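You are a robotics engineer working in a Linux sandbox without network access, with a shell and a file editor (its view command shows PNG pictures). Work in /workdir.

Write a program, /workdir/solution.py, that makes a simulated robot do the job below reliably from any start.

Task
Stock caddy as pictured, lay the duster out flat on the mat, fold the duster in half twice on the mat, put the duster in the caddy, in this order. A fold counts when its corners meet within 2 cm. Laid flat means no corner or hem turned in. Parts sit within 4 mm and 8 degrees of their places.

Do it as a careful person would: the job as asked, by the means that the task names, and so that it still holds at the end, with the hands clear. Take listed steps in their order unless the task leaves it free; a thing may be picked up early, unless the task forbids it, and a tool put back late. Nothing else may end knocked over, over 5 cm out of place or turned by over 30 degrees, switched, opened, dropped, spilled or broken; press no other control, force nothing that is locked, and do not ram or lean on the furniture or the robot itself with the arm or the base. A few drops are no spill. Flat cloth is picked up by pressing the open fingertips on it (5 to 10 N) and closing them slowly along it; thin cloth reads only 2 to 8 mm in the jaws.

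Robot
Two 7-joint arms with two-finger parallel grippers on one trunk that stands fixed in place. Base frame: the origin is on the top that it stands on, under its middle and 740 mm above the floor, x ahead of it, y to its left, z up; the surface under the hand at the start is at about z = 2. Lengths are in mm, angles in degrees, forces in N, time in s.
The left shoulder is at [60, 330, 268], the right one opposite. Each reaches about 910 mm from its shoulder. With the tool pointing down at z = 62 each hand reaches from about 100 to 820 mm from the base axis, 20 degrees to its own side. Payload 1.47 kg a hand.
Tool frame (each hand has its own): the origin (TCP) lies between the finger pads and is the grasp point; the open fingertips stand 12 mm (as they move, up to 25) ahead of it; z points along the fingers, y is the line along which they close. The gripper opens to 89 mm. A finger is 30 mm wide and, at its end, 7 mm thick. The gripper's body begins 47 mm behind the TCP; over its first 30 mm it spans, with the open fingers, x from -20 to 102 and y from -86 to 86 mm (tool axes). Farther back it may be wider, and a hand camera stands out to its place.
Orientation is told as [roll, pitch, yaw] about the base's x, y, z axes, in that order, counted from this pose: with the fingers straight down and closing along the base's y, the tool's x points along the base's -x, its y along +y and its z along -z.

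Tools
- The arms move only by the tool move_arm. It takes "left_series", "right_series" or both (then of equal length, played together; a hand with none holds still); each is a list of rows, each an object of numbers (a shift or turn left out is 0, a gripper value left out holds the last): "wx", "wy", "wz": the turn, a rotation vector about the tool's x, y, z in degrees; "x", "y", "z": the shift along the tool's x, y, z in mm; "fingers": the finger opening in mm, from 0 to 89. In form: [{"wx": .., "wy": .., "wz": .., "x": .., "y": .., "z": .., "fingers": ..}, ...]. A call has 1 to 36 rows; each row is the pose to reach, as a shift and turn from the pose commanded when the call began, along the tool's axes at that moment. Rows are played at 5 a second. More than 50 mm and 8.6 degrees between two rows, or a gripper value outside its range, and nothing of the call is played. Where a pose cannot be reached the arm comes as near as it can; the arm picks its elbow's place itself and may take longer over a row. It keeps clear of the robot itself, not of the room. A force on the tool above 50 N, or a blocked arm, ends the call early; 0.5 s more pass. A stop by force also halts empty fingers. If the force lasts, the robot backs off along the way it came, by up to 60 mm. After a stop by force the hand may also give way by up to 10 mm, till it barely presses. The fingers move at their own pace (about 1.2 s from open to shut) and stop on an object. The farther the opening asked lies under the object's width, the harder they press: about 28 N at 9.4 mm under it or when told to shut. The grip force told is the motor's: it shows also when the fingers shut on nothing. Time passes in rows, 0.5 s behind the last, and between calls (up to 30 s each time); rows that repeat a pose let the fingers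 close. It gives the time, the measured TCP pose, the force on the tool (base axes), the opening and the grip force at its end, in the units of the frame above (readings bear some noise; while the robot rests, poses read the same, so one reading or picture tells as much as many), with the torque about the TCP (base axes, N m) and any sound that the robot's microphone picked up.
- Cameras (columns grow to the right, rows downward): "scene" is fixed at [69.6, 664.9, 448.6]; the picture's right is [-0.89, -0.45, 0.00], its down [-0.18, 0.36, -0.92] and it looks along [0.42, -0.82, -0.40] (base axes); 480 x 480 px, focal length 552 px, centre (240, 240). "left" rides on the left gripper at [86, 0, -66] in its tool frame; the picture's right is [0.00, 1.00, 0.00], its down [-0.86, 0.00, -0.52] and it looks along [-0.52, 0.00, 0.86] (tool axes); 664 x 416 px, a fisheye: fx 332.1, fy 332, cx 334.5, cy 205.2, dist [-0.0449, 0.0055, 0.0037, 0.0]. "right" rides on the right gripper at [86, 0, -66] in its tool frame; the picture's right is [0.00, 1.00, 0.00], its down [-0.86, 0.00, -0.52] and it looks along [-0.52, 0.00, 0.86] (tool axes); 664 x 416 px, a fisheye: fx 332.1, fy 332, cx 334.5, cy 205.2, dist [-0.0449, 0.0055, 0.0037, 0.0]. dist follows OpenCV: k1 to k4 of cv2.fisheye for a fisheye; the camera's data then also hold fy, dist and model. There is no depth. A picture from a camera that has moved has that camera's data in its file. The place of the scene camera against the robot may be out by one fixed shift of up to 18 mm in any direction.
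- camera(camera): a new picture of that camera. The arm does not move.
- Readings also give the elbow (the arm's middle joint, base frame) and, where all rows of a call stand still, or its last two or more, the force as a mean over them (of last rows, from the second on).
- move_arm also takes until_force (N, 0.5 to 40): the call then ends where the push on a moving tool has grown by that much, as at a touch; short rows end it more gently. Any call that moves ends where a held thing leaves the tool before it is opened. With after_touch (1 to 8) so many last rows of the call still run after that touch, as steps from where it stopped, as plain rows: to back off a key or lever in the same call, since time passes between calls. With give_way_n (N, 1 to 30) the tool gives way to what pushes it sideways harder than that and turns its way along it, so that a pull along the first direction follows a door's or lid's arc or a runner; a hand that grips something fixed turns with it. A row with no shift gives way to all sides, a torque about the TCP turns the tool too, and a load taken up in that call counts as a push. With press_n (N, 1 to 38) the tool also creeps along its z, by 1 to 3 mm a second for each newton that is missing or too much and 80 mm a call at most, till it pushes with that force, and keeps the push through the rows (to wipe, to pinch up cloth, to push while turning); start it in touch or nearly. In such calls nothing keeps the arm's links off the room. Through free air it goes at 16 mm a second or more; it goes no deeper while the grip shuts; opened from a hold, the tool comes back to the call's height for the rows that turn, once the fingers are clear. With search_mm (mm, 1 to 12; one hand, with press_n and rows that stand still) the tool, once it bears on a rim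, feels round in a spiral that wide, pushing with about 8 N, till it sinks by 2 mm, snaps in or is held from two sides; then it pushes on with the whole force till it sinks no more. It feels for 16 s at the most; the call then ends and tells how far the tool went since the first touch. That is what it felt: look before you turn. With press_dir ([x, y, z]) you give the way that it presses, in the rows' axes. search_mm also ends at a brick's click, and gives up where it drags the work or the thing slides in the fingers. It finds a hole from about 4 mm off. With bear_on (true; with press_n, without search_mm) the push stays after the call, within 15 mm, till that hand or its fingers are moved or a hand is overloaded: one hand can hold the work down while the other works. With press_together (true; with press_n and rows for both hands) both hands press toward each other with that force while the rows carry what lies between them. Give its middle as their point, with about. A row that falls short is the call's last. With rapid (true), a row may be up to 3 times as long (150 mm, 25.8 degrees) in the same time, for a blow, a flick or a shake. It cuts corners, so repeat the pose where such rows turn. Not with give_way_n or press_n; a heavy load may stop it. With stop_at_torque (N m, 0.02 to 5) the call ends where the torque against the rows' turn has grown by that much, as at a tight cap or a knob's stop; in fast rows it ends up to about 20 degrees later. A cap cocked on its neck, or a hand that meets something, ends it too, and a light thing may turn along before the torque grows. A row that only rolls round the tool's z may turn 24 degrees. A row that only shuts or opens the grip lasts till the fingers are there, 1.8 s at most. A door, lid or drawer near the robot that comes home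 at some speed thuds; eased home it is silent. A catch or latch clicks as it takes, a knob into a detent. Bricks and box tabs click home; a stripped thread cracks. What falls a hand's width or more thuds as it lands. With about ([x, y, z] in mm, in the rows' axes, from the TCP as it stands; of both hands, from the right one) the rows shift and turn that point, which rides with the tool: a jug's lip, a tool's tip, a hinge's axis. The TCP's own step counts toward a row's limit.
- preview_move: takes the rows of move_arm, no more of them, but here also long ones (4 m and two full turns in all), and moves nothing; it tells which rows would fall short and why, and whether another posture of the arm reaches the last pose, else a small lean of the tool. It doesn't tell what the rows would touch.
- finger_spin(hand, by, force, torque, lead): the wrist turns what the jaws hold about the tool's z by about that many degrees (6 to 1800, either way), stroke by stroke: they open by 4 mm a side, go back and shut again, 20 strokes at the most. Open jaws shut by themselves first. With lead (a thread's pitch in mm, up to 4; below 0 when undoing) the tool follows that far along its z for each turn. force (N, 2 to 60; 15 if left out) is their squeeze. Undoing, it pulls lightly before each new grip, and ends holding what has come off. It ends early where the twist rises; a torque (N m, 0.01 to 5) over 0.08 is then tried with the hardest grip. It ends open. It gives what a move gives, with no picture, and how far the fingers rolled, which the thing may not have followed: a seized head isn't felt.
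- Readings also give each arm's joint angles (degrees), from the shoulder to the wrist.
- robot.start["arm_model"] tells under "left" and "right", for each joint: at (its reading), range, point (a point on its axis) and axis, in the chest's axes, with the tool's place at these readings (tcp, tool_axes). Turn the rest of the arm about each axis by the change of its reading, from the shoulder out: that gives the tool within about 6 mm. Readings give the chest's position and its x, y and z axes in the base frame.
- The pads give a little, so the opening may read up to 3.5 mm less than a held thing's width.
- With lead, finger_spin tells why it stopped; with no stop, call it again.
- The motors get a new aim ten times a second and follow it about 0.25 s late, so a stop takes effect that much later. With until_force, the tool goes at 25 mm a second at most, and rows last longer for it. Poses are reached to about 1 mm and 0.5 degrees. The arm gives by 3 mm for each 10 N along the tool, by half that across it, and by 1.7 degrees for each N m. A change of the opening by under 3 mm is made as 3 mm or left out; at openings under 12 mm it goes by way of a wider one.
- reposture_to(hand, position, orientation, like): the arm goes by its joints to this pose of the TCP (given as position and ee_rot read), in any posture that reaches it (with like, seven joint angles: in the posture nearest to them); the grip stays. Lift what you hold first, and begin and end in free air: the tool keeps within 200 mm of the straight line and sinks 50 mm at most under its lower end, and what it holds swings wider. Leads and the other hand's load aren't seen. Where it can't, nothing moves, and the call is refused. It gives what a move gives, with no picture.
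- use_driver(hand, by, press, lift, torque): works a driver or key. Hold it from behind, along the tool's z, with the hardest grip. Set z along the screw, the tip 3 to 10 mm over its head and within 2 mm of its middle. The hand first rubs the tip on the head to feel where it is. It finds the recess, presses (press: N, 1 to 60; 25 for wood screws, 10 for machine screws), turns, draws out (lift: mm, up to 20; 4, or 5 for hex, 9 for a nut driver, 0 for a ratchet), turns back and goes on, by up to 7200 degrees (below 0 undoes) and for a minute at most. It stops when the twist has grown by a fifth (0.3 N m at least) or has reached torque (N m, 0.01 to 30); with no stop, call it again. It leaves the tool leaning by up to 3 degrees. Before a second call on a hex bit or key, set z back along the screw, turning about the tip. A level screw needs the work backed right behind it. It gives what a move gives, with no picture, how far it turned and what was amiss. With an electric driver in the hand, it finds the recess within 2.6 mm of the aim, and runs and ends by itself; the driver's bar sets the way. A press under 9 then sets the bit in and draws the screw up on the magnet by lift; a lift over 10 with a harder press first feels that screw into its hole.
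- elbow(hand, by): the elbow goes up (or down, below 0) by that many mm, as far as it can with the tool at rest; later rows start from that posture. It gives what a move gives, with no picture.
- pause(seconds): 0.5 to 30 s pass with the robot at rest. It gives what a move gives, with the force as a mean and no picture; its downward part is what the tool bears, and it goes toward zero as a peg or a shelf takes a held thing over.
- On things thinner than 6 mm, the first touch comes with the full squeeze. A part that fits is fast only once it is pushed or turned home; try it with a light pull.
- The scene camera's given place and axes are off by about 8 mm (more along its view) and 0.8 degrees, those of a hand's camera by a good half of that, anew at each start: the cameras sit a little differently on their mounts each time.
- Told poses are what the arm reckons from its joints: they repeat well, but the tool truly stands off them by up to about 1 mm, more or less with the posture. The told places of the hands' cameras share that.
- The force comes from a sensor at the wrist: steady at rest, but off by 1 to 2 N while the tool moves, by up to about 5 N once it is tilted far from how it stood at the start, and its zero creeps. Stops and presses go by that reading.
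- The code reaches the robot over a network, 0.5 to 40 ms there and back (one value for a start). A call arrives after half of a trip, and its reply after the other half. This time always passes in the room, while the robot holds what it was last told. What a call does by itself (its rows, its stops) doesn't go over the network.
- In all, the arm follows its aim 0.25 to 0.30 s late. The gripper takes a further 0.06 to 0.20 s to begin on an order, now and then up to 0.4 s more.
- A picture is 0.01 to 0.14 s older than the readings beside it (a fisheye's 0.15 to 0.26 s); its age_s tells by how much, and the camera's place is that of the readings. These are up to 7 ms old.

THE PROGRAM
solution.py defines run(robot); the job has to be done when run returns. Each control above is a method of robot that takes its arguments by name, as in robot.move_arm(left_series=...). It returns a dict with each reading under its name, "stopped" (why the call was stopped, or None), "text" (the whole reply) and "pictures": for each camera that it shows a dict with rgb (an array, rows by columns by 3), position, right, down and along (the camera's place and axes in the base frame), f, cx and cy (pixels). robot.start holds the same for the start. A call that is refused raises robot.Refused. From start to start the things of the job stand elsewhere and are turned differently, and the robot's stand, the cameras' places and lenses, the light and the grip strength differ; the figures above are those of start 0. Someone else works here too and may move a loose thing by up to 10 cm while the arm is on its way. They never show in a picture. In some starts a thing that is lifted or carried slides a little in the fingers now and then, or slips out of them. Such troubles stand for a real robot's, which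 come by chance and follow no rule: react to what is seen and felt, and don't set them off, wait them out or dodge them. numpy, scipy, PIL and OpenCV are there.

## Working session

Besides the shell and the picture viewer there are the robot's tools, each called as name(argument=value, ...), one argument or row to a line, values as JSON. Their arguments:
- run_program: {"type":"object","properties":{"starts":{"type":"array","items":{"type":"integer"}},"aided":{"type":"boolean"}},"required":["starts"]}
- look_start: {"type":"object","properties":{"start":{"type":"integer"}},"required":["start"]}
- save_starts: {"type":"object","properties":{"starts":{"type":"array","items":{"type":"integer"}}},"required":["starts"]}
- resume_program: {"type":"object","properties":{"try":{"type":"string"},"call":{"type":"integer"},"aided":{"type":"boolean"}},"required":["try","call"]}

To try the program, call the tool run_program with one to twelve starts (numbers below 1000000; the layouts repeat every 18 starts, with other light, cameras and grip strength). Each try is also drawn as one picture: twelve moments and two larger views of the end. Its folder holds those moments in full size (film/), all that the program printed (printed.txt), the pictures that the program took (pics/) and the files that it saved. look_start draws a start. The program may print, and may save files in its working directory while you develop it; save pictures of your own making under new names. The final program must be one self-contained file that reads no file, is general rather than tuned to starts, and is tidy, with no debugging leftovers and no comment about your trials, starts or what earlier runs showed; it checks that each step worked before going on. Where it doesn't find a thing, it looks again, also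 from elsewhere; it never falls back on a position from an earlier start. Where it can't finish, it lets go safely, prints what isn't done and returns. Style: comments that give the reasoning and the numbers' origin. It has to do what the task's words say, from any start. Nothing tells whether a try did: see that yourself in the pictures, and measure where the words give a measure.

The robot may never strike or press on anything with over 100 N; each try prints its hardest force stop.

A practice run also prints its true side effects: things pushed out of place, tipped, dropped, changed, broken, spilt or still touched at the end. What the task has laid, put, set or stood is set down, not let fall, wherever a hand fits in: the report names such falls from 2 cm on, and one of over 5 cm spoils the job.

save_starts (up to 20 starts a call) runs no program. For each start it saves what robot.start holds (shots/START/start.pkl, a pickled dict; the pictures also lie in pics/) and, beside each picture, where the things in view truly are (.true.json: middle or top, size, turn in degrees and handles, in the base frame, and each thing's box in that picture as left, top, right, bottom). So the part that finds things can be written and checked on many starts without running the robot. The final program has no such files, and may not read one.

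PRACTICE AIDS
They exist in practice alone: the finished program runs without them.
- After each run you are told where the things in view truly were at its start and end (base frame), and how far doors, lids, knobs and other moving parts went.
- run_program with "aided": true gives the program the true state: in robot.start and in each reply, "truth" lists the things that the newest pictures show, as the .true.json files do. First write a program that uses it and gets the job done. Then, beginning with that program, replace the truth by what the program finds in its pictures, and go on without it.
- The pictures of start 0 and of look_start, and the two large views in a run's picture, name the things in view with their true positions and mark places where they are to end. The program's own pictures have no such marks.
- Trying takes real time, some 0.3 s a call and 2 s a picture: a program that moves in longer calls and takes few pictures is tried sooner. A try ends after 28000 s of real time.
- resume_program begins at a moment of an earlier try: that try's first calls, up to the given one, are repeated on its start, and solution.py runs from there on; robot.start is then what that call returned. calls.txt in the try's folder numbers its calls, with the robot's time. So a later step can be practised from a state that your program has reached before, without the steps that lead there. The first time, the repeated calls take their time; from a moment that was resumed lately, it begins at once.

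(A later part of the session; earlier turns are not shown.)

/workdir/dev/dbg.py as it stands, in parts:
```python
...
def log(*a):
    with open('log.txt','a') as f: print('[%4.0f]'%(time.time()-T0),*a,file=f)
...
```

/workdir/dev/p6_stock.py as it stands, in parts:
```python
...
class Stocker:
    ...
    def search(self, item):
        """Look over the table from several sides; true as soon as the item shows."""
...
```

```bash
cd /workdir && grep -n -B8 -A3 'no room to lay' runs/062_start7/log.txt | cut -c1-260; cat dev/t23.py; grep -n -B6 -A3 'did not ar' runs/062_start9/log.txt runs/062_start14/log.txt | cut -c1-330; grep -n -B6 -A3 'TROUBLE left hand' runs/062_start15/log.txt | cut -c1-330
```

```text
107-[1355]     False [270. 234. 260. 265.] [ 4. 12. 37.  8.] 23.6 SS.S [ 355. -134.   -3.] [268. 276.] [0.4, 0.9, 1.1, 2.5]
108-[1355] PAIR way 1 course -90 span 230 splay 16 {'left': ([466, -32], 266, 'B39'), 'right': ([460, -247], 267, 'A38')}
109-[1366] squared from [ 70.  21. -34. 117.  38.  42.  98.] in 1.5 t=577.7 left [466.8, -33.3, 110.2] [0.3, -15.7, -93.3] F [-0.4, 0.2, 0.0] open 29.6 0.1 q [30, 17, 8, 118, 17, 36, 111] 
110-[1376] squared from [ 79.  -5. -73. 142.  18.  39. -96.] in 1.8 t=587.8 right [460.7, -248.2, 109.9] [-0.2, 15.9, -93.0] F [-0.4, 0.1, -0.1] open 30.0 0.1 q [34, -1, -28, 141, 23, 40, -99] 
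111-[1396]   level l0.8 r-0.0 l0.5 r-0.0
112-[1465] pinched [2.4, 2.0] from [2.4, 2.0] t 614 [[470,-278,2],[228,-268,2],[283,-15,2],[485,-7,2]] AB 271 DC 259 AD 242 BC 202 AC 323 BD 366 top 22 0.88 open 2.4 2.0
113-[1505]   taut 204 + 14 of 150 tension 0.9 (0.4) True
114-[1505] hanging t 622 [[196,77,324],[204,110,99],[466,74,104],[470,81,315]] AB 274 DC 265 AD 228 BC 211 AC 348 BD 344 top 345 0.07 open 2.4 2.4
115:[1505] TROUBLE there is no room to lay the duster down
116-[1573] LOOK 0.40 t 652 [[493,187,6],[271,185,23],[215,155,7],[418,94,9]] AB 120 DC 66 AD 223 BC 212 AC 280 BD 173 top 29 0.42 open 88.8 40.0
117-[1573]     False [177. 310.  30. 214.] [81. 10. 74. 54.] 57.0 SSSS [355. 184.  -6.] [301. 168.] [0.3, 1.0, 1.3, 1.3, 1.7, 1.8]
118-[1573] PAIR way -1 course 180 span 178 splay 0 {'left': ([239, 182], 190, 'D32 C36'), 'right': ([407, 122], 151, 'B30')}
import sys; sys.path.insert(0,'dev')
from t10 import *
for mat in ((347,-150),(347,-250),(297,-200),(297,-250),(247,-200)):
    b=Bench(R(0)); b.leaflet=(-240,212); b.mat=Frame(*mat,0); b.caddy=Frame(mat[0]+67,mat[1]-325,0); f=Folder(b); print('MAT',mat)
    for way in (1,-1):
        for tw in twist_choices():
            pl=f.best(f.lay_plans(Pair(HANG_AT,TO_MAT+90*way,HEM_SPAN+8,0,tw),TO_MAT))
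            if pl: print('  ',way,list(tw.values()),(pl.args[0].middle-mat).round(),pl.args[0].splay,pl.args[1:],'room %.0f'%f.leeway(pl()))
    for c in ((400,80),(360,60),(380,40)):
        f.tail=np.array([-1.,0]); f.sound_head=True; pl=f.best(f.pair_plans(Fake(np.array(c,float)))); print('   from',c,pl and (pl[0].middle.round(),round(pl[0].heading),pl[0].twists,pl[1:]))
runs/062_start9/log.txt-113-[1659]   ironed t=652.9 left [341.2, 319.5, 13.4] [-1.5, 0.0, -134.2] F [-1.0, -1.1, 3.2] open 89.1 0.5 q [33, -4, -33, 166, -11, 19, 56] 
runs/062_start9/log.txt-114-[1668] LOOK 0.94 t 658 [[282,136,1],[301,367,1],[538,418,1],[553,143,3]] AB 271 DC 242 AD 232 BC 275 AC 381 BD 337 top 23 0.95 open 88.8 0.0
runs/062_start9/log.txt-115-[1668]     False [270. 260. 232. 265.] [ 5.  8. 40. 10.] 24.1 SS.S [413. 273.   3.] [269. 275.] [0.3, 0.7, 1.6]
runs/062_start9/log.txt-116-[1668] PAIR way 1 course 0 span 228 splay 0 {'left': ([518, 391], 274, 'C33'), 'right': ([530, 163], 90, 'B30')}
runs/062_start9/log.txt-117-[1708]   level l0.7 r-0.6 l-0.0 r0.1
runs/062_start9/log.txt-118-[1750] pinched [2.3, 6.3] from [5.0, 7.3] t 692 [[294,137,1],[310,372,1],[524,417,5],[538,146,1]] AB 244 DC 219 AD 236 BC 271 AC 362 BD 321 top 19 0.89 open 2.3 6.3
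runs/062_start9/log.txt:119:[1755] TROUBLE left and right hand did not arrive: stopped in row 3 (right hand): the held thing left the tool; the commanded pose is now the measured one
runs/062_start9/log.txt-120-[1796] LOOK 0.93 t 710 [[348,191,1],[349,429,1],[587,483,1],[611,212,3]] AB 264 DC 244 AD 238 BC 272 AC 377 BD 340 top 18 0.95 open 88.8 39.9
runs/062_start9/log.txt-121-[1796]     False [267. 256. 238. 258.] [ 9.  8. 34.  8.] 20.3 SS.S [469. 336.   5.] [266. 272.] [0.2, 1.6, 1.8, 4.0]
runs/062_start9/log.txt-122-[1796] IRON 2 [('l', [380, 384], 230)]
--
runs/062_start14/log.txt-70-[ 875] pinched [2.3, 3.1] from [2.3, 4.3] t 391 [[423,402,1],[471,362,1],[456,101,1],[387,140,1]] AB 264 DC 261 AD 62 BC 79 AC 303 BD 237 top 26 0.54 open 2.3 3.1
runs/062_start14/log.txt-71-[ 905]   taut 211 + 15 of 129 tension 0.2 (0.1) True
runs/062_start14/log.txt-72-[ 913]   taut 211 + 19 of 129 tension 0.0 (0.1) True
runs/062_start14/log.txt-73-[ 924]   taut 211 + 30 of 129 tension 1.6 (0.1) True
runs/062_start14/log.txt-74-[ 924] hanging t 402 [[327,233,334],[311,243,103],[343,-21,73],[330,-26,315]] AB 260 DC 268 AD 232 BC 242 AC 365 BD 343 top 345 0.09 open 2.3 1.6
runs/062_start14/log.txt-75-[ 925]   lay [{'l': [531, 127, 358], 'r': [531, -110, 358]}, {'l': [243, 127, 34], 'r': [243, -110, 34]}]
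runs/062_start14/log.txt:76:[ 967] TROUBLE left and right hand did not arrive: stopped in row 21 (right hand): the held thing left the tool; the commanded pose is now the measured one
runs/062_start14/log.txt-77-[ 999] LOOK 0.94 t 428 [[195,144,1],[409,156,1],[512,-71,9],[249,-116,2]] AB 266 DC 249 AD 214 BC 267 AC 383 BD 316 top 15 0.95 open 88.5 40.2
runs/062_start14/log.txt-78-[ 999]     False [275. 220. 266. 258.] [ 3. 48.  7. 15.] 28.6 S.S. [353.  37.  11.] [269. 275.] [0.5, 1.9, 2.4, 3.4]
runs/062_start14/log.txt-79-[ 999] IRON 13 [('r', [374, 132], -213), ('r', [292, -64], -213)]
227-[3185] REDO
228-[3190] LOOK 0.27 t 1380 [[301,-96,2],[323,-103,2],[332,-166,2],[327,-153,17]] AB 64 DC 64 AD 23 BC 20 AC 77 BD 52 top 42 0.29 open 88.7 22.0
229-[3190]     False [135. 120. 150. 131.] [ 4. 30. 36. 36.] 26.5 SSS. [385. -88.  -4.] [160. 160.] [0.3, 0.7, 1.0, 2.6, 3.7]
230-[3190] TRAIL [{'left': ([414, -89, 28], 190)}, {'left': ([560, 138, 33], 180)}]
231-[3207]   level l0.3
232-[3274] pinched [7.8] from [8.4] t 1400 [[300,-94,2],[323,-103,2],[333,-166,2],[335,-157,20]] AB 74 DC 64 AD 25 BC 20 AC 79 BD 58 top 34 0.27 open 7.8 22.0
233:[3279] TROUBLE left hand did not arrive: stopped in row 4 (left hand): the held thing left the tool; the commanded pose is now the measured one
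234-[3289] LOOK 0.27 t 1410 [[299,-94,2],[323,-103,2],[333,-167,2],[335,-154,19]] AB 72 DC 65 AD 26 BC 21 AC 81 BD 55 top 40 0.28 open 88.7 40.0
235-[3289]     False [128. 120. 158. 129.] [ 5. 34. 45. 36.] 31.6 SSSS [385. -86.  -1.] [164. 161.] [0.5, 0.6, 0.6, 1.2, 2.3]
236-[3289] TRAIL [{'left': ([415, -86, 28], 198)}, {'left': ([560, 138, 33], 180)}]
```

```bash
cd /workdir && awk '/STOCKED/{f=1} f' runs/062_start4/log.txt | grep -E 'LOOK|PAIR|hanging|False|True|STRETCH|released|lay ' | grep -v taut | cut -c8-200 | sed -n 8,75p
```

```text
hanging t 381 [[349,-49,127],[298,-23,323],[327,220,338],[363,143,92]] AB 196 DC 245 AD 204 BC 260 AC 343 BD 292 top 347 0.17 open 1.9 2.4
  lay [{'l': [630, 187, 357], 'r': [630, -17, 357]}, {'l': [303, 187, 31], 'r': [303, -17, 31]}]
released t 396 [[498,-69,1],[293,-48,2],[297,214,1],[527,188,3]] AB 259 DC 262 AD 206 BC 231 AC 347 BD 332 top 28 0.8 open 40.0 40.5
LOOK 0.84 t 406 [[497,-69,1],[278,-43,1],[271,209,7],[528,189,2]] AB 260 DC 252 AD 221 BC 258 AC 358 BD 341 top 28 0.85 open 88.3 40.5
    False [254. 254. 247. 217.] [14.  7. 11. 47.] 32.5 SSSS [386.  71.  -5.] [261. 264.] [0.4, 0.4, 1.1, 1.2]
STRETCH 2 [{'l': [282, 198], 'r': [290, -20]}, {'l': [235, 226], 'r': [206, -27]}]
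LOOK 0.97 t 439 [[481,-66,1],[214,-43,2],[230,231,5],[502,203,3]] AB 270 DC 274 AD 268 BC 273 AC 389 BD 379 top 11 0.98 open 88.8 0.0
    True [263. 268. 269. 261.] [ 7. 12.  3. 10.] 7.7 SSSS [356.  83.  -4.] [272. 274.] [0.3, 0.5, 0.7, 0.8]
PAIR way -1 course -90 span 223 splay 0 {'left': ([237, -22], -8, 'D31'), 'right': ([459, -38], -184, 'A34')}
hanging t 486 [[473,79,336],[205,79,326],[200,82,94],[471,95,99]] AB 238 DC 232 AD 268 BC 271 AC 365 BD 350 top 347 0.1 open 1.9 2.4
  lay [{'l': [225, 199, 358], 'r': [449, 199, 358]}, {'l': [225, -119, 34], 'r': [449, -119, 34]}]
released t 498 [[469,-152,2],[208,-141,3],[198,50,2],[471,44,1]] AB 196 DC 191 AD 261 BC 273 AC 338 BD 322 top 18 0.8 open 40.0 40.5
LOOK 0.79 t 508 [[467,-158,2],[206,-144,2],[198,50,2],[471,44,1]] AB 202 DC 194 AD 261 BC 273 AC 340 BD 325 top 16 0.8 open 88.8 40.5
    False [222. 274. 213. 259.] [ 6.  6.  6. 28.] 18.5 SSSS [332. -39.  -1.] [279. 227.] [1.2, 1.3, 1.6, 2.1]
STRETCH 3 [{'l': [453, -142], 'r': [220, -125]}, {'l': [458, -221], 'r': [202, -216]}]
LOOK 0.86 t 544 [[467,-189,2],[204,-188,2],[192,32,1],[467,31,1]] AB 220 DC 220 AD 263 BC 275 AC 353 BD 342 top 16 0.88 open 88.8 0.0
    False [240. 273. 239. 259.] [ 5.  6.  5. 17.] 17.0 SSSS [329. -64.  -0.] [277. 245.] [1.1, 1.2, 1.2, 1.8]
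PAIR way 1 course 0 span 232 splay 0 {'left': ([212, 36], 180, 'C21'), 'right': ([444, 35], 178, 'B22')}
hanging t 588 [[340,-54,128],[336,217,121],[340,226,304],[333,-48,298]] AB 170 DC 183 AD 271 BC 274 AC 331 BD 319 top 342 0.09 open 2.4 1.6
  lay [{'l': [198, 236, 358], 'r': [198, 3, 358]}, {'l': [517, 236, 34], 'r': [517, 3, 34]}]
released t 600 [[328,-24,1],[324,248,5],[495,254,1],[516,-19,1]] AB 188 DC 171 AD 272 BC 274 AC 324 BD 329 top 16 0.76 open 40.0 39.7
LOOK 0.76 t 610 [[328,-24,1],[324,248,4],[509,255,1],[516,-19,1]] AB 188 DC 185 AD 272 BC 274 AC 333 BD 329 top 18 0.77 open 88.3 39.7
    False [273. 207. 267. 210.] [3. 7. 9. 4.] 6.1 SSSS [433. 116.   1.] [213. 277.] [0.3, 0.9, 1.1, 2.1]
STRETCH 0 [{'l': [526, 239], 'r': [534, -5]}, {'l': [622, 245], 'r': [627, -10]}]
LOOK 0.78 t 649 [[421,-29,1],[414,244,4],[607,256,1],[611,-21,1]] AB 190 DC 193 AD 273 BC 277 AC 340 BD 330 top 17 0.8 open 88.8 0.0
    False [277. 215. 268. 212.] [ 6.  5. 14.  5.] 9.9 SSSS [526. 116.   2.] [219. 281.] [0.3, 0.9, 1.1, 2.2]
PAIR way -1 course -90 span 229 splay 0 {'left': ([437, 224], -265, 'D30'), 'right': ([442, -4], -267, 'A32')}
hanging t 701 [[474,91,333],[211,79,325],[212,96,86],[471,109,99]] AB 235 DC 240 AD 263 BC 260 AC 360 BD 346 top 343 0.11 open 1.6 1.9
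  lay [{'l': [224, 199, 358], 'r': [450, 199, 358]}, {'l': [224, -119, 34], 'r': [450, -119, 34]}]
released t 713 [[476,-123,2],[212,-138,9],[209,56,1],[472,35,1]] AB 158 DC 194 AD 265 BC 264 AC 321 BD 312 top 28 0.74 open 39.7 40.0
LOOK 0.73 t 722 [[477,-128,2],[212,-138,10],[209,56,1],[472,35,1]] AB 163 DC 194 AD 265 BC 264 AC 325 BD 312 top 26 0.74 open 88.8 40.0
    False [187. 260. 218. 259.] [18. 23.  5. 12.] 20.3 SSS. [339. -31.  -1.] [269. 221.] [0.9, 1.1, 2.3, 3.7]
PAIR way 1 course 0 span 224 splay 0 {'left': ([227, 59], 177, 'C19'), 'right': ([450, 40], 179, 'B21')}
hanging t 767 [[335,-49,134],[331,218,131],[338,225,294],[336,-47,295]] AB 161 DC 163 AD 267 BC 272 AC 317 BD 312 top 347 0.07 open 2.4 2.4
  lay [{'l': [198, 237, 358], 'r': [198, 2, 358]}, {'l': [517, 237, 34], 'r': [517, 2, 34]}]
released t 779 [[371,-17,6],[331,240,1],[506,254,1],[512,-17,1]] AB 141 DC 176 AD 260 BC 271 AC 303 BD 314 top 16 0.68 open 40.5 40.5
LOOK 0.67 t 789 [[371,-17,6],[331,240,1],[506,254,1],[512,-17,1]] AB 141 DC 176 AD 260 BC 271 AC 303 BD 314 top 17 0.69 open 88.8 40.5
    False [273. 194. 256. 186.] [ 5.  6. 15. 21.] 16.3 SS.S [435. 117.   2.] [197. 281.] [0.7, 1.1, 1.2, 2.4]
PAIR way -1 course -90 span 224 splay 0 {'left': ([359, 230], -256, 'D30'), 'right': ([369, 6], -270, 'A23')}
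hanging t 829 [[473,96,309],[202,77,323],[217,84,112],[481,100,132]] AB 177 DC 212 AD 272 BC 265 AC 323 BD 339 top 346 0.11 open 2.4 2.4
  lay [{'l': [225, 199, 358], 'r': [449, 199, 358]}, {'l': [225, -119, 34], 'r': [449, -119, 34]}]
released t 841 [[473,-101,5],[215,-130,4],[225,93,3],[494,64,1]] AB 166 DC 223 AD 260 BC 271 AC 315 BD 340 top 27 0.77 open 39.7 40.5
LOOK 0.78 t 850 [[474,-100,4],[220,-140,2],[225,93,3],[494,66,1]] AB 167 DC 233 AD 257 BC 270 AC 315 BD 343 top 28 0.79 open 88.8 40.5
    False [190. 265. 225. 273.] [37. 11. 10.  4.] 21.9 SSSS [348. -33.  -5.] [277. 229.] [0.6, 0.6, 1.7, 2.2]
STRETCH 3 [{'l': [455, -119], 'r': [213, -125]}, {'l': [452, -224], 'r': [197, -199]}]
LOOK 0.82 t 892 [[467,-163,6],[218,-203,2],[221,45,4],[490,12,1]] AB 177 DC 248 AD 252 BC 271 AC 322 BD 347 top 24 0.83 open 88.8 0.0
    False [196. 267. 243. 273.] [46. 13.  9.  3.] 27.5 .SSS [340. -91.  -6.] [277. 246.] [0.5, 0.5, 1.2, 1.8]
LOOK 0.82 t 918 [[471,-173,5],[225,-206,2],[223,40,3],[493,9,1]] AB 183 DC 246 AD 248 BC 272 AC 327 BD 344 top 23 0.83 open 88.8 88.8
    False [215. 266. 240. 269.] [21. 14. 10.  4.] 19.3 SSSS [345. -93.  -4.] [276. 243.] [0.4, 0.6, 1.7, 1.9]
PAIR way 1 course 0 span 227 splay 0 {'left': ([241, 14], 172, 'C31'), 'right': ([467, -11], 170, 'B32')}
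hanging t 960 [[340,-49,105],[323,213,104],[344,227,324],[345,-50,323]] AB 218 DC 221 AD 263 BC 277 AC 352 BD 343 top 348 0.07 open 2.4 2.4
  lay [{'l': [198, 234, 358], 'r': [198, 5, 358]}, {'l': [517, 234, 34], 'r': [517, 5, 34]}]
released t 972 [[358,-18,5],[304,237,11],[535,255,3],[537,-19,6]] AB 179 DC 232 AD 261 BC 274 AC 325 BD 346 top 18 0.77 open 40.5 40.5
LOOK 0.79 t 982 [[358,-18,5],[304,237,11],[541,255,1],[549,-16,3]] AB 191 DC 238 AD 261 BC 271 AC 329 BD 352 top 15 0.8 open 88.8 40.5
    False [265. 231. 261. 210.] [ 5. 10. 13. 27.] 20.4 SS.S [425. 118.   2.] [234. 277.] [0.7, 1.3, 1.5, 2.6]
STRETCH 0 [{'l': [532, 238], 'r': [538, 1]}, {'l': [600, 271], 'r': [629, 17]}]
LOOK 0.89 t 1021 [[423,-20,5],[342,230,14],[606,279,4],[638,5,2]] AB 216 DC 269 AD 263 BC 276 AC 351 BD 372 top 15 0.91 open 88.8 0.0
    False [270. 264. 261. 236.] [ 7.  4. 13. 29.] 23.8 SSSS [489. 125.   7.] [266. 275.] [0.4, 0.4, 0.9, 1.9]
LOOK 0.88 t 1048 [[425,-22,5],[342,224,10],[605,278,4],[638,4,2]] AB 215 DC 269 AD 260 BC 276 AC 350 BD 369 top 15 0.9 open 88.8 88.8
    False [270. 259. 262. 234.] [ 8.  4. 16. 26.] 22.4 SS.S [490. 124.   8.] [264. 275.] [0.3, 0.4, 1.4, 2.9]
PAIR way 1 course -90 span 231 splay 8 {'left': ([582, 241], 272, 'C42'), 'right': ([608, 35], 277, 'B43')}
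hanging t 1100 [[201,75,102],[461,102,103],[472,78,322],[198,74,321]] AB 219 DC 221 AD 261 BC 274 AC 349 BD 343 top 346 0.08 open 2.4 2.4
  lay [{'l': [456, 144, 358], 'r': [248, 144, 358]}, {'l': [456, -119, 33], 'r': [248, -119, 33]}]
released t 1112 [[215,41,7],[471,92,11],[486,-140,6],[213,-139,4]] AB 180 DC 233 AD 261 BC 273 AC 326 BD 346 top 24 0.77 open 40.5 40.5
LOOK 0.76 t 1121 [[215,41,7],[471,92,11],[486,-141,6],[214,-140,2]] AB 181 DC 234 AD 261 BC 272 AC 326 BD 346 top 17 0.77 open 88.3 40.5
    False [227. 263. 200. 267.] [ 8. 12. 25. 10.] 20.7 S.SS [349. -26.   1.] [276. 230.] [1.3, 1.3, 1.4, 2.3]
STRETCH 3 [{'l': [472, -124], 'r': [233, -125]}, {'l': [503, -199], 'r': [249, -225]}]
LOOK 0.88 t 1160 [[243,26,5],[500,68,12],[510,-202,5],[234,-183,2]] AB 209 DC 270 AD 261 BC 277 AC 351 BD 366 top 15 0.89 open 88.3 0.0
```

```bash
cd /workdir && ls -lt dev | head -70; ls
```

```text
total 552
-rw-r--r-- 1 agent agent   777 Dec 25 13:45 t23.py
-rw-r--r-- 1 agent agent  1127 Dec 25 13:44 f3.py
-rw-r--r-- 1 agent agent   705 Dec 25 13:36 x9.py
-rw-r--r-- 1 agent agent 15383 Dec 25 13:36 q1_fold.py
-rw-r--r-- 1 agent agent   947 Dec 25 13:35 t22.py
-rw-r--r-- 1 agent agent   870 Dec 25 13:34 t21.py
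-rw-r--r-- 1 agent agent 13454 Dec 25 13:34 p8_hands.py
-rw-r--r-- 1 agent agent  9652 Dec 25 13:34 p5_bench.py
-rw-r--r-- 1 agent agent 12894 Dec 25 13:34 p1_motion.py
-rw-r--r-- 1 agent agent 14297 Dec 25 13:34 old_q1_hang.py
-rw-r--r-- 1 agent agent  1840 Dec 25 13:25 x8.py
-rw-r--r-- 1 agent agent   333 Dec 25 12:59 x7.py
-rw-r--r-- 1 agent agent  3694 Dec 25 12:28 dbg.py
-rw-r--r-- 1 agent agent 10004 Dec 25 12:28 old_q1_fold.txt
-rw-r--r-- 1 agent agent  1125 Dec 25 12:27 t20.py
-rw-r--r-- 1 agent agent   233 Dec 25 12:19 x6.py
-rw-r--r-- 1 agent agent  6002 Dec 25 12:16 x0.py
-rw-r--r-- 1 agent agent  1281 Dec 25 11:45 x5.py
-rw-r--r-- 1 agent agent   832 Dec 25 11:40 xs.sh
-rw-r--r-- 1 agent agent  1078 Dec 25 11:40 x4.py
-rw-r--r-- 1 agent agent  1338 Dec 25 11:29 x3.py
-rw-r--r-- 1 agent agent   987 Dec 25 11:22 x2.py
-rw-r--r-- 1 agent agent  1601 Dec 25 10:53 x1.py
-rw-r--r-- 1 agent agent   736 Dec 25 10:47 f2.py
-rw-r--r-- 1 agent agent   556 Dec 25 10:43 raw.py
-rw-r--r-- 1 agent agent  1427 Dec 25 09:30 cs.py
-rw-r--r-- 1 agent agent  3495 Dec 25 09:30 t10.py
-rw-r--r-- 1 agent agent  9557 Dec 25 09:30 q0_flat.py
-rw-r--r-- 1 agent agent  3570 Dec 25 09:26 mock.py
-rw-r--r-- 1 agent agent   433 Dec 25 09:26 d2.py
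-rw-r--r-- 1 agent agent 18471 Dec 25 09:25 p6_stock.py
-rw-r--r-- 1 agent agent 14755 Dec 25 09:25 p9_lay.py
-rw-r--r-- 1 agent agent  7682 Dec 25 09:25 p7_sheet.py
-rw-r--r-- 1 agent agent  1664 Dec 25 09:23 p0_head.py
drwxr-xr-x 2 agent agent  4096 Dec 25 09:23 bak59
-rw-r--r-- 1 agent agent  1248 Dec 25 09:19 t15.py
-rw-r--r-- 1 agent agent  1837 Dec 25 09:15 t14.py
-rw-r--r-- 1 agent agent   373 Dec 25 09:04 looks.py
-rw-r--r-- 1 agent agent   378 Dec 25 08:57 cl.sh
-rw-r--r-- 1 agent agent   631 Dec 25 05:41 t13.py
-rw-r--r-- 1 agent agent   370 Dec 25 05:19 d4.py
-rw-r--r-- 1 agent agent   479 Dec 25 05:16 t12.py
-rw-r--r-- 1 agent agent  1461 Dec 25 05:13 t11.py
-rw-r--r-- 1 agent agent  7428 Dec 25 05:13 old_q1.txt
-rw-r--r-- 1 agent agent  5708 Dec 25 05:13 old_q0.txt
-rw-r--r-- 1 agent agent 11375 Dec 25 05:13 old_p9c.txt
-rw-r--r-- 1 agent agent  1167 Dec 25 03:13 t8.py
-rw-r--r-- 1 agent agent  1105 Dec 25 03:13 t5.py
-rw-r--r-- 1 agent agent 10480 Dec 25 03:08 old_p9b.txt
-rw-r--r-- 1 agent agent  1739 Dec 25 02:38 d3.py
-rw-r--r-- 1 agent agent  9750 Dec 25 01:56 p4_items.py
-rw-r--r-- 1 agent agent   641 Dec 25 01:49 t9.py
-rw-r--r-- 1 agent agent  7605 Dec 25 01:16 old_p9.txt
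-rw-r--r-- 1 agent agent   318 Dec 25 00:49 d1.py
-rwxr-xr-x 1 agent agent   269 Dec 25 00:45 rep.sh
-rw-r--r-- 1 agent agent  1118 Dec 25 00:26 lib.py
-rwxr-xr-x 1 agent agent   264 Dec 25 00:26 mk.sh
-rw-r--r-- 1 agent agent   452 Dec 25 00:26 states.py
-rw-r--r-- 1 agent agent  9260 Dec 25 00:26 old_p8.txt
-rw-r--r-- 1 agent agent   421 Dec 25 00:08 e6.py
-rw-r--r-- 1 agent agent  7523 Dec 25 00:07 p3_fix.py
-rw-r--r-- 1 agent agent  1136 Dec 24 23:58 c21.py
-rw-r--r-- 1 agent agent   757 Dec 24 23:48 c20.py
-rw-r--r-- 1 agent agent   461 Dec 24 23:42 zoom.py
-rw-r--r-- 1 agent agent  1247 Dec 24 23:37 c19.py
-rw-r--r-- 1 agent agent  1058 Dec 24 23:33 c18.py
-rw-r--r-- 1 agent agent   780 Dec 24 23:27 c17.py
-rw-r--r-- 1 agent agent   544 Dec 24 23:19 c16.py
-rw-r--r-- 1 agent agent   923 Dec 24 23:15 c15.py
__pycache__
dev
pics
runs
shots
solution.py
start0
v
```

```bash
cd /workdir && cat > dev/f4.py <<'E'
# whole-hem lays: tail corners' lean before the lay, and the side lengths after it and after the stretch
import sys,re,json,glob,numpy as np
for f in sorted(sum((glob.glob(f'runs/{r}_*/log.txt') for r in sys.argv[1:]),[])):
    L=[re.sub(r'^\[ *\d+\] ','',l) for l in open(f,errors='ignore')]
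    cs=lambda l:np.array(json.loads(re.search(r'\[\[.*?\]\]',l)[0]),float)
    for i,l in enumerate(L):
        if l.startswith('PAIR'):
            c=int(re.search(r'course (-?\d+)',l)[1]); fw=np.array([np.cos(np.radians(c)),np.sin(np.radians(c))])
            seg=[]
            for m in L[i+1:]:
                if m.startswith(('PAIR','TRAIL','FOLD','IRON','DRAW','TROUBLE')): break
                seg.append(m)
            h=[m for m in seg if m.startswith('hanging') and '[[' in m]; k=[m for m in seg if m.startswith('LOOK') and '[[' in m]; la=[m for m in seg if m.startswith('  lay')]
            if not(h and k and la): continue
            o=cs(h[0]); top=np.argsort(-o[:,2])[:2]
            if o[top,2].min()<285 or abs(top[0]-top[1])==2 or np.linalg.norm(o[top[0]]-o[top[1]])<240: continue
            mate={t:[n for n in ((t+1)%4,(t-1)%4) if n not in top][0] for t in top}
            st=eval(la[0][5:]); tr=abs((np.array(st[1]['l'])-st[0]['l'])[:2]@fw)
            base=(np.array([335,90.])@fw)
            print(f[5:-8].ljust(12),'%4d'%c,'travel %d'%tr,'tail z',[int(o[mate[t],2]) for t in top],'lean',[int(o[mate[t],:2]@fw-base) for t in top],
                  *['%s %s'%(m[5:9],[int(np.linalg.norm(cs(m)[t]-cs(m)[mate[t]])) for t in top]) for m in k[:2]])
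E
python3 dev/f4.py 062 060 059 058 057 056
```

```text
059_start1    180 travel 318 tail z [102, 91] lean [-5, 9] 0.90 [240, 267] 0.96 [266, 271]
059_start1    -90 travel 317 tail z [95, 104] lean [7, -5] 0.87 [241, 233] 0.96 [271, 252]
059_start10   180 travel 263 tail z [146, 155] lean [-30, 13] 0.66 [180, 199]
059_start10     0 travel 319 tail z [109, 103] lean [-2, -3] 0.89 [248, 247] 0.95 [261, 270]
059_start10   -90 travel 287 tail z [97, 98] lean [-6, 0] 0.86 [250, 246] 0.97 [274, 272]
059_start12   -90 travel 318 tail z [144, 106] lean [-14, 2] 0.75 [171, 212] 0.88 [207, 273]
059_start12   -90 travel 262 tail z [101, 96] lean [8, -4] 0.88 [245, 235] 0.94 [260, 252]
059_start12   -90 travel 317 tail z [123, 103] lean [-4, 0] 0.81 [215, 232] 0.89 [245, 228]
059_start12   -90 travel 263 tail z [93, 107] lean [-4, 16] 0.87 [257, 219] 0.96 [273, 247]
059_start12   -90 travel 296 tail z [93, 112] lean [11, 19] 0.87 [250, 214] 0.95 [269, 239]
059_start12   180 travel 318 tail z [165, 124] lean [-33, -20] 0.90 [266, 256] 0.94 [274, 263]
059_start12   -90 travel 318 tail z [124, 101] lean [-14, -10] 0.85 [223, 249] 0.94 [256, 272]
059_start12   -90 travel 317 tail z [107, 99] lean [11, -3] 0.89 [242, 252] 0.94 [269, 266]
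059_start12   180 travel 318 tail z [308, 253] lean [8, 38] 0.29 [19, 125]
059_start12   180 travel 318 tail z [107, 98] lean [17, -9] 0.85 [233, 249] 0.92 [253, 260]
059_start12   -90 travel 317 tail z [104, 103] lean [10, -4] 0.84 [241, 237] 0.91 [266, 250]
059_start13     0 travel 319 tail z [107, 93] lean [-5, 6] 0.82 [203, 209]
059_start13   -90 travel 318 tail z [131, 125] lean [0, 1] 0.77 [190, 183] 0.83 [212, 203]
059_start13     0 travel 319 tail z [103, 106] lean [7, 8] 0.76 [197, 193]
059_start13   -90 travel 318 tail z [126, 130] lean [0, -3] 0.66 [148, 124]
059_start13     0 travel 319 tail z [134, 134] lean [8, 15] 0.63 [126, 115]
059_start13   -90 travel 318 tail z [134, 135] lean [8, 7] 0.65 [140, 131]
059_start2      0 travel 289 tail z [85, 96] lean [-3, 16] 0.79 [195, 185]
059_start2    -90 travel 318 tail z [130, 137] lean [1, -10] 0.77 [214, 167] 0.82 [234, 162]
059_start2    180 travel 318 tail z [96, 105] lean [-8, 6] 0.86 [241, 263] 0.95 [271, 271]
059_start2    -90 travel 318 tail z [98, 102] lean [2, 2] 0.88 [231, 257] 0.96 [261, 273]
059_start3      0 travel 289 tail z [102, 99] lean [-3, -11] 0.94 [260, 264] 0.98 [271, 273]
059_start3    -90 travel 317 tail z [100, 98] lean [-3, -3] 0.81 [203, 196] 0.88 [220, 218]
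059_start5      0 travel 319 tail z [124, 238] lean [-14, -48] 0.68 [252, 139]
059_start5    -90 travel 317 tail z [100, 99] lean [4, -1] 0.87 [244, 247] 0.95 [272, 266]
059_start5      0 travel 319 tail z [150, 133] lean [-28, 1] 0.68 [210, 177]
059_start5    180 travel 318 tail z [104, 106] lean [4, -13] 0.80 [248, 201] 0.91 [275, 224]
059_start5    -90 travel 296 tail z [96, 105] lean [-8, -1] 0.84 [232, 228] 0.93 [268, 248]
059_start6    -90 travel 318 tail z [110, 119] lean [-20, 19] 0.86 [240, 234] 0.94 [269, 241]
059_start6    -90 travel 318 tail z [100, 111] lean [9, -25] 0.86 [250, 241] 0.95 [268, 268]
059_start6    180 travel 318 tail z [101, 101] lean [-12, 7] 0.89 [261, 243] 0.95 [272, 264]
059_start7      0 travel 319 tail z [100, 99] lean [-3, 14] 0.92 [253, 267] 0.97 [271, 274]
059_start7    -90 travel 287 tail z [98, 97] lean [-8, 0] 0.80 [191, 200] 0.88 [208, 223]
059_start7    -90 travel 287 tail z [94, 89] lean [-6, 10] 0.79 [241, 185] 0.90 [273, 212]
059_start7    -90 travel 262 tail z [98, 107] lean [2, 13] 0.89 [260, 234] 0.98 [276, 258]
059_start7    -90 travel 262 tail z [98, 102] lean [17, 15] 0.88 [245, 239] 0.98 [275, 260]
059_start7    -90 travel 262 tail z [100, 101] lean [10, 10] 0.88 [247, 238] 0.99 [276, 260]
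059_start7    -90 travel 262 tail z [98, 101] lean [0, 12] 0.89 [252, 237] 0.98 [276, 261]
059_start8    180 travel 318 tail z [152, 95] lean [13, -49] 0.73 [171, 260]
059_start8    -90 travel 317 tail z [100, 104] lean [14, -6] 0.83 [243, 246] 0.89 [267, 265]
059_start9      0 travel 319 tail z [81, 108] lean [14, 17] 0.83 [200, 202] 0.88 [216, 217]
059_start9    -90 travel 318 tail z [128, 130] lean [-2, 5] 0.83 [215, 211] 0.87 [231, 227]
059_start9    -90 travel 318 tail z [103, 98] lean [0, 0] 0.87 [231, 245] 0.96 [252, 271]
062_start1      0 travel 289 tail z [337, 151] lean [4, 12] 0.56 [60, 235]
062_start1    -90 travel 296 tail z [113, 95] lean [-14, 6] 0.89 [239, 244] 0.96 [262, 258]
062_start1    -90 travel 271 tail z [112, 94] lean [24, 2] 0.88 [232, 241] 0.96 [260, 260]
062_start1      0 travel 319 tail z [101, 117] lean [15, 20] 0.88 [258, 223]
062_start1    -90 travel 317 tail z [101, 106] lean [4, -10] 0.78 [219, 216] 0.87 [257, 224]
062_start11   180 travel 263 tail z [101, 100] lean [7, 43] 0.88 [242, 261] 0.92 [245, 273]
062_start11     0 travel 319 tail z [104, 103] lean [-4, -6] 0.91 [245, 260] 0.96 [265, 269]
062_start11   -90 travel 263 tail z [97, 98] lean [-10, -5] 0.88 [243, 248] 0.95 [267, 266]
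062_start11   180 travel 272 tail z [280, 116] lean [36, 16] 0.45 [131, 200]
062_start13   -90 travel 318 tail z [98, 83] lean [0, 14] 0.78 [182, 166] 0.83 [199, 179]
062_start13   180 travel 318 tail z [103, 109] lean [4, -6] 0.86 [237, 244] 0.91 [263, 252]
062_start13   -90 travel 271 tail z [105, 99] lean [-9, -3] 0.88 [239, 239] 0.95 [267, 257]
062_start14     0 travel 319 tail z [124, 293] lean [-61, -12] 0.48 [269, 55]
062_start14   180 travel 263 tail z [91, 100] lean [-18, -30] 0.87 [252, 256] 0.95 [270, 273]
062_start14     0 travel 319 tail z [101, 101] lean [26, -29] 0.87 [227, 261]
062_start14   -90 travel 262 tail z [108, 98] lean [8, -16] 0.84 [245, 253] 0.94 [265, 269]
062_start15     0 travel 319 tail z [103, 209] lean [-18, 6] 0.73 [259, 143]
062_start15   -90 travel 288 tail z [119, 100] lean [1, 3] 0.87 [231, 253] 0.92 [238, 273]
062_start15   -90 travel 263 tail z [105, 92] lean [-16, 14] 0.88 [237, 252] 0.96 [258, 272]
062_start15   -90 travel 263 tail z [97, 96] lean [-10, -15] 0.90 [256, 238] 0.97 [271, 252]
062_start15   -90 travel 263 tail z [98, 100] lean [-21, -1] 0.86 [239, 244] 0.97 [271, 264]
062_start2    180 travel 318 tail z [99, 101] lean [-5, 21] 0.89 [242, 257] 0.96 [272, 266]
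062_start2    -90 travel 263 tail z [99, 96] lean [-4, -6] 0.86 [249, 251] 0.95 [272, 271]
062_start3      0 travel 289 tail z [101, 126] lean [-1, 42] 0.86 [254, 183]
062_start3    -90 travel 271 tail z [94, 98] lean [-21, 29] 0.92 [252, 262] 0.97 [275, 268]
062_start4    180 travel 327 tail z [92, 127] lean [-28, -14] 0.84 [257, 220] 0.97 [273, 267]
062_start4    -90 travel 318 tail z [99, 94] lean [-4, 8] 0.79 [202, 194] 0.86 [220, 220]
062_start4      0 travel 319 tail z [121, 128] lean [1, 5] 0.76 [185, 188] 0.78 [193, 190]
062_start4    -90 travel 318 tail z [99, 86] lean [-18, -6] 0.73 [163, 194]
062_start4      0 travel 319 tail z [134, 131] lean [0, -4] 0.67 [141, 175]
062_start4    -90 travel 318 tail z [112, 132] lean [6, -9] 0.78 [233, 167] 0.82 [248, 176]
062_start4      0 travel 319 tail z [104, 105] lean [-12, 5] 0.79 [237, 191] 0.89 [268, 216]
062_start4    -90 travel 263 tail z [103, 102] lean [-11, 15] 0.76 [233, 181] 0.88 [270, 209]
062_start4    180 travel 318 tail z [122, 123] lean [3, 18] 0.75 [178, 218]
062_start4    -90 travel 271 tail z [106, 103] lean [-13, 13] 0.80 [233, 208] 0.89 [266, 221]
062_start5    180 travel 327 tail z [100, 150] lean [-11, 8] 0.77 [253, 135] 0.82 [256, 165]
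062_start5    -90 travel 271 tail z [102, 98] lean [19, 0] 0.87 [185, 259] 0.95 [228, 269]
062_start5    -90 travel 317 tail z [109, 101] lean [4, 6] 0.83 [230, 247] 0.92 [262, 272]
062_start7      0 travel 264 tail z [101, 90] lean [3, 1] 0.88 [239, 202] 0.94 [266, 214]
062_start7    180 travel 288 tail z [113, 242] lean [-34, -16] 0.60 [237, 168]
062_start7    -90 travel 288 tail z [101, 112] lean [-24, -30] 0.81 [233, 222] 0.98 [273, 275]
062_start7    180 travel 288 tail z [86, 99] lean [14, -18] 0.89 [260, 248] 0.97 [269, 273]
062_start8    -90 travel 317 tail z [109, 105] lean [0, -16] 0.89 [252, 258] 0.95 [266, 273]
062_start8    -90 travel 271 tail z [98, 128] lean [13, -17] 0.80 [252, 227] 0.90 [269, 252]
062_start9      0 travel 319 tail z [113, 94] lean [11, 14] 0.91 [232, 266] 0.96 [251, 273]
062_start9    180 travel 318 tail z [103, 149] lean [-1, -5] 0.79 [252, 155]
062_start9      0 travel 289 tail z [102, 118] lean [-6, 18] 0.87 [247, 225] 0.96 [270, 264]
062_start9      0 travel 289 tail z [99, 107] lean [-6, 21] 0.93 [251, 258] 0.98 [273, 265]
062_start9      0 travel 319 tail z [100, 108] lean [-6, 6] 0.89 [253, 233] 0.97 [271, 258]
```

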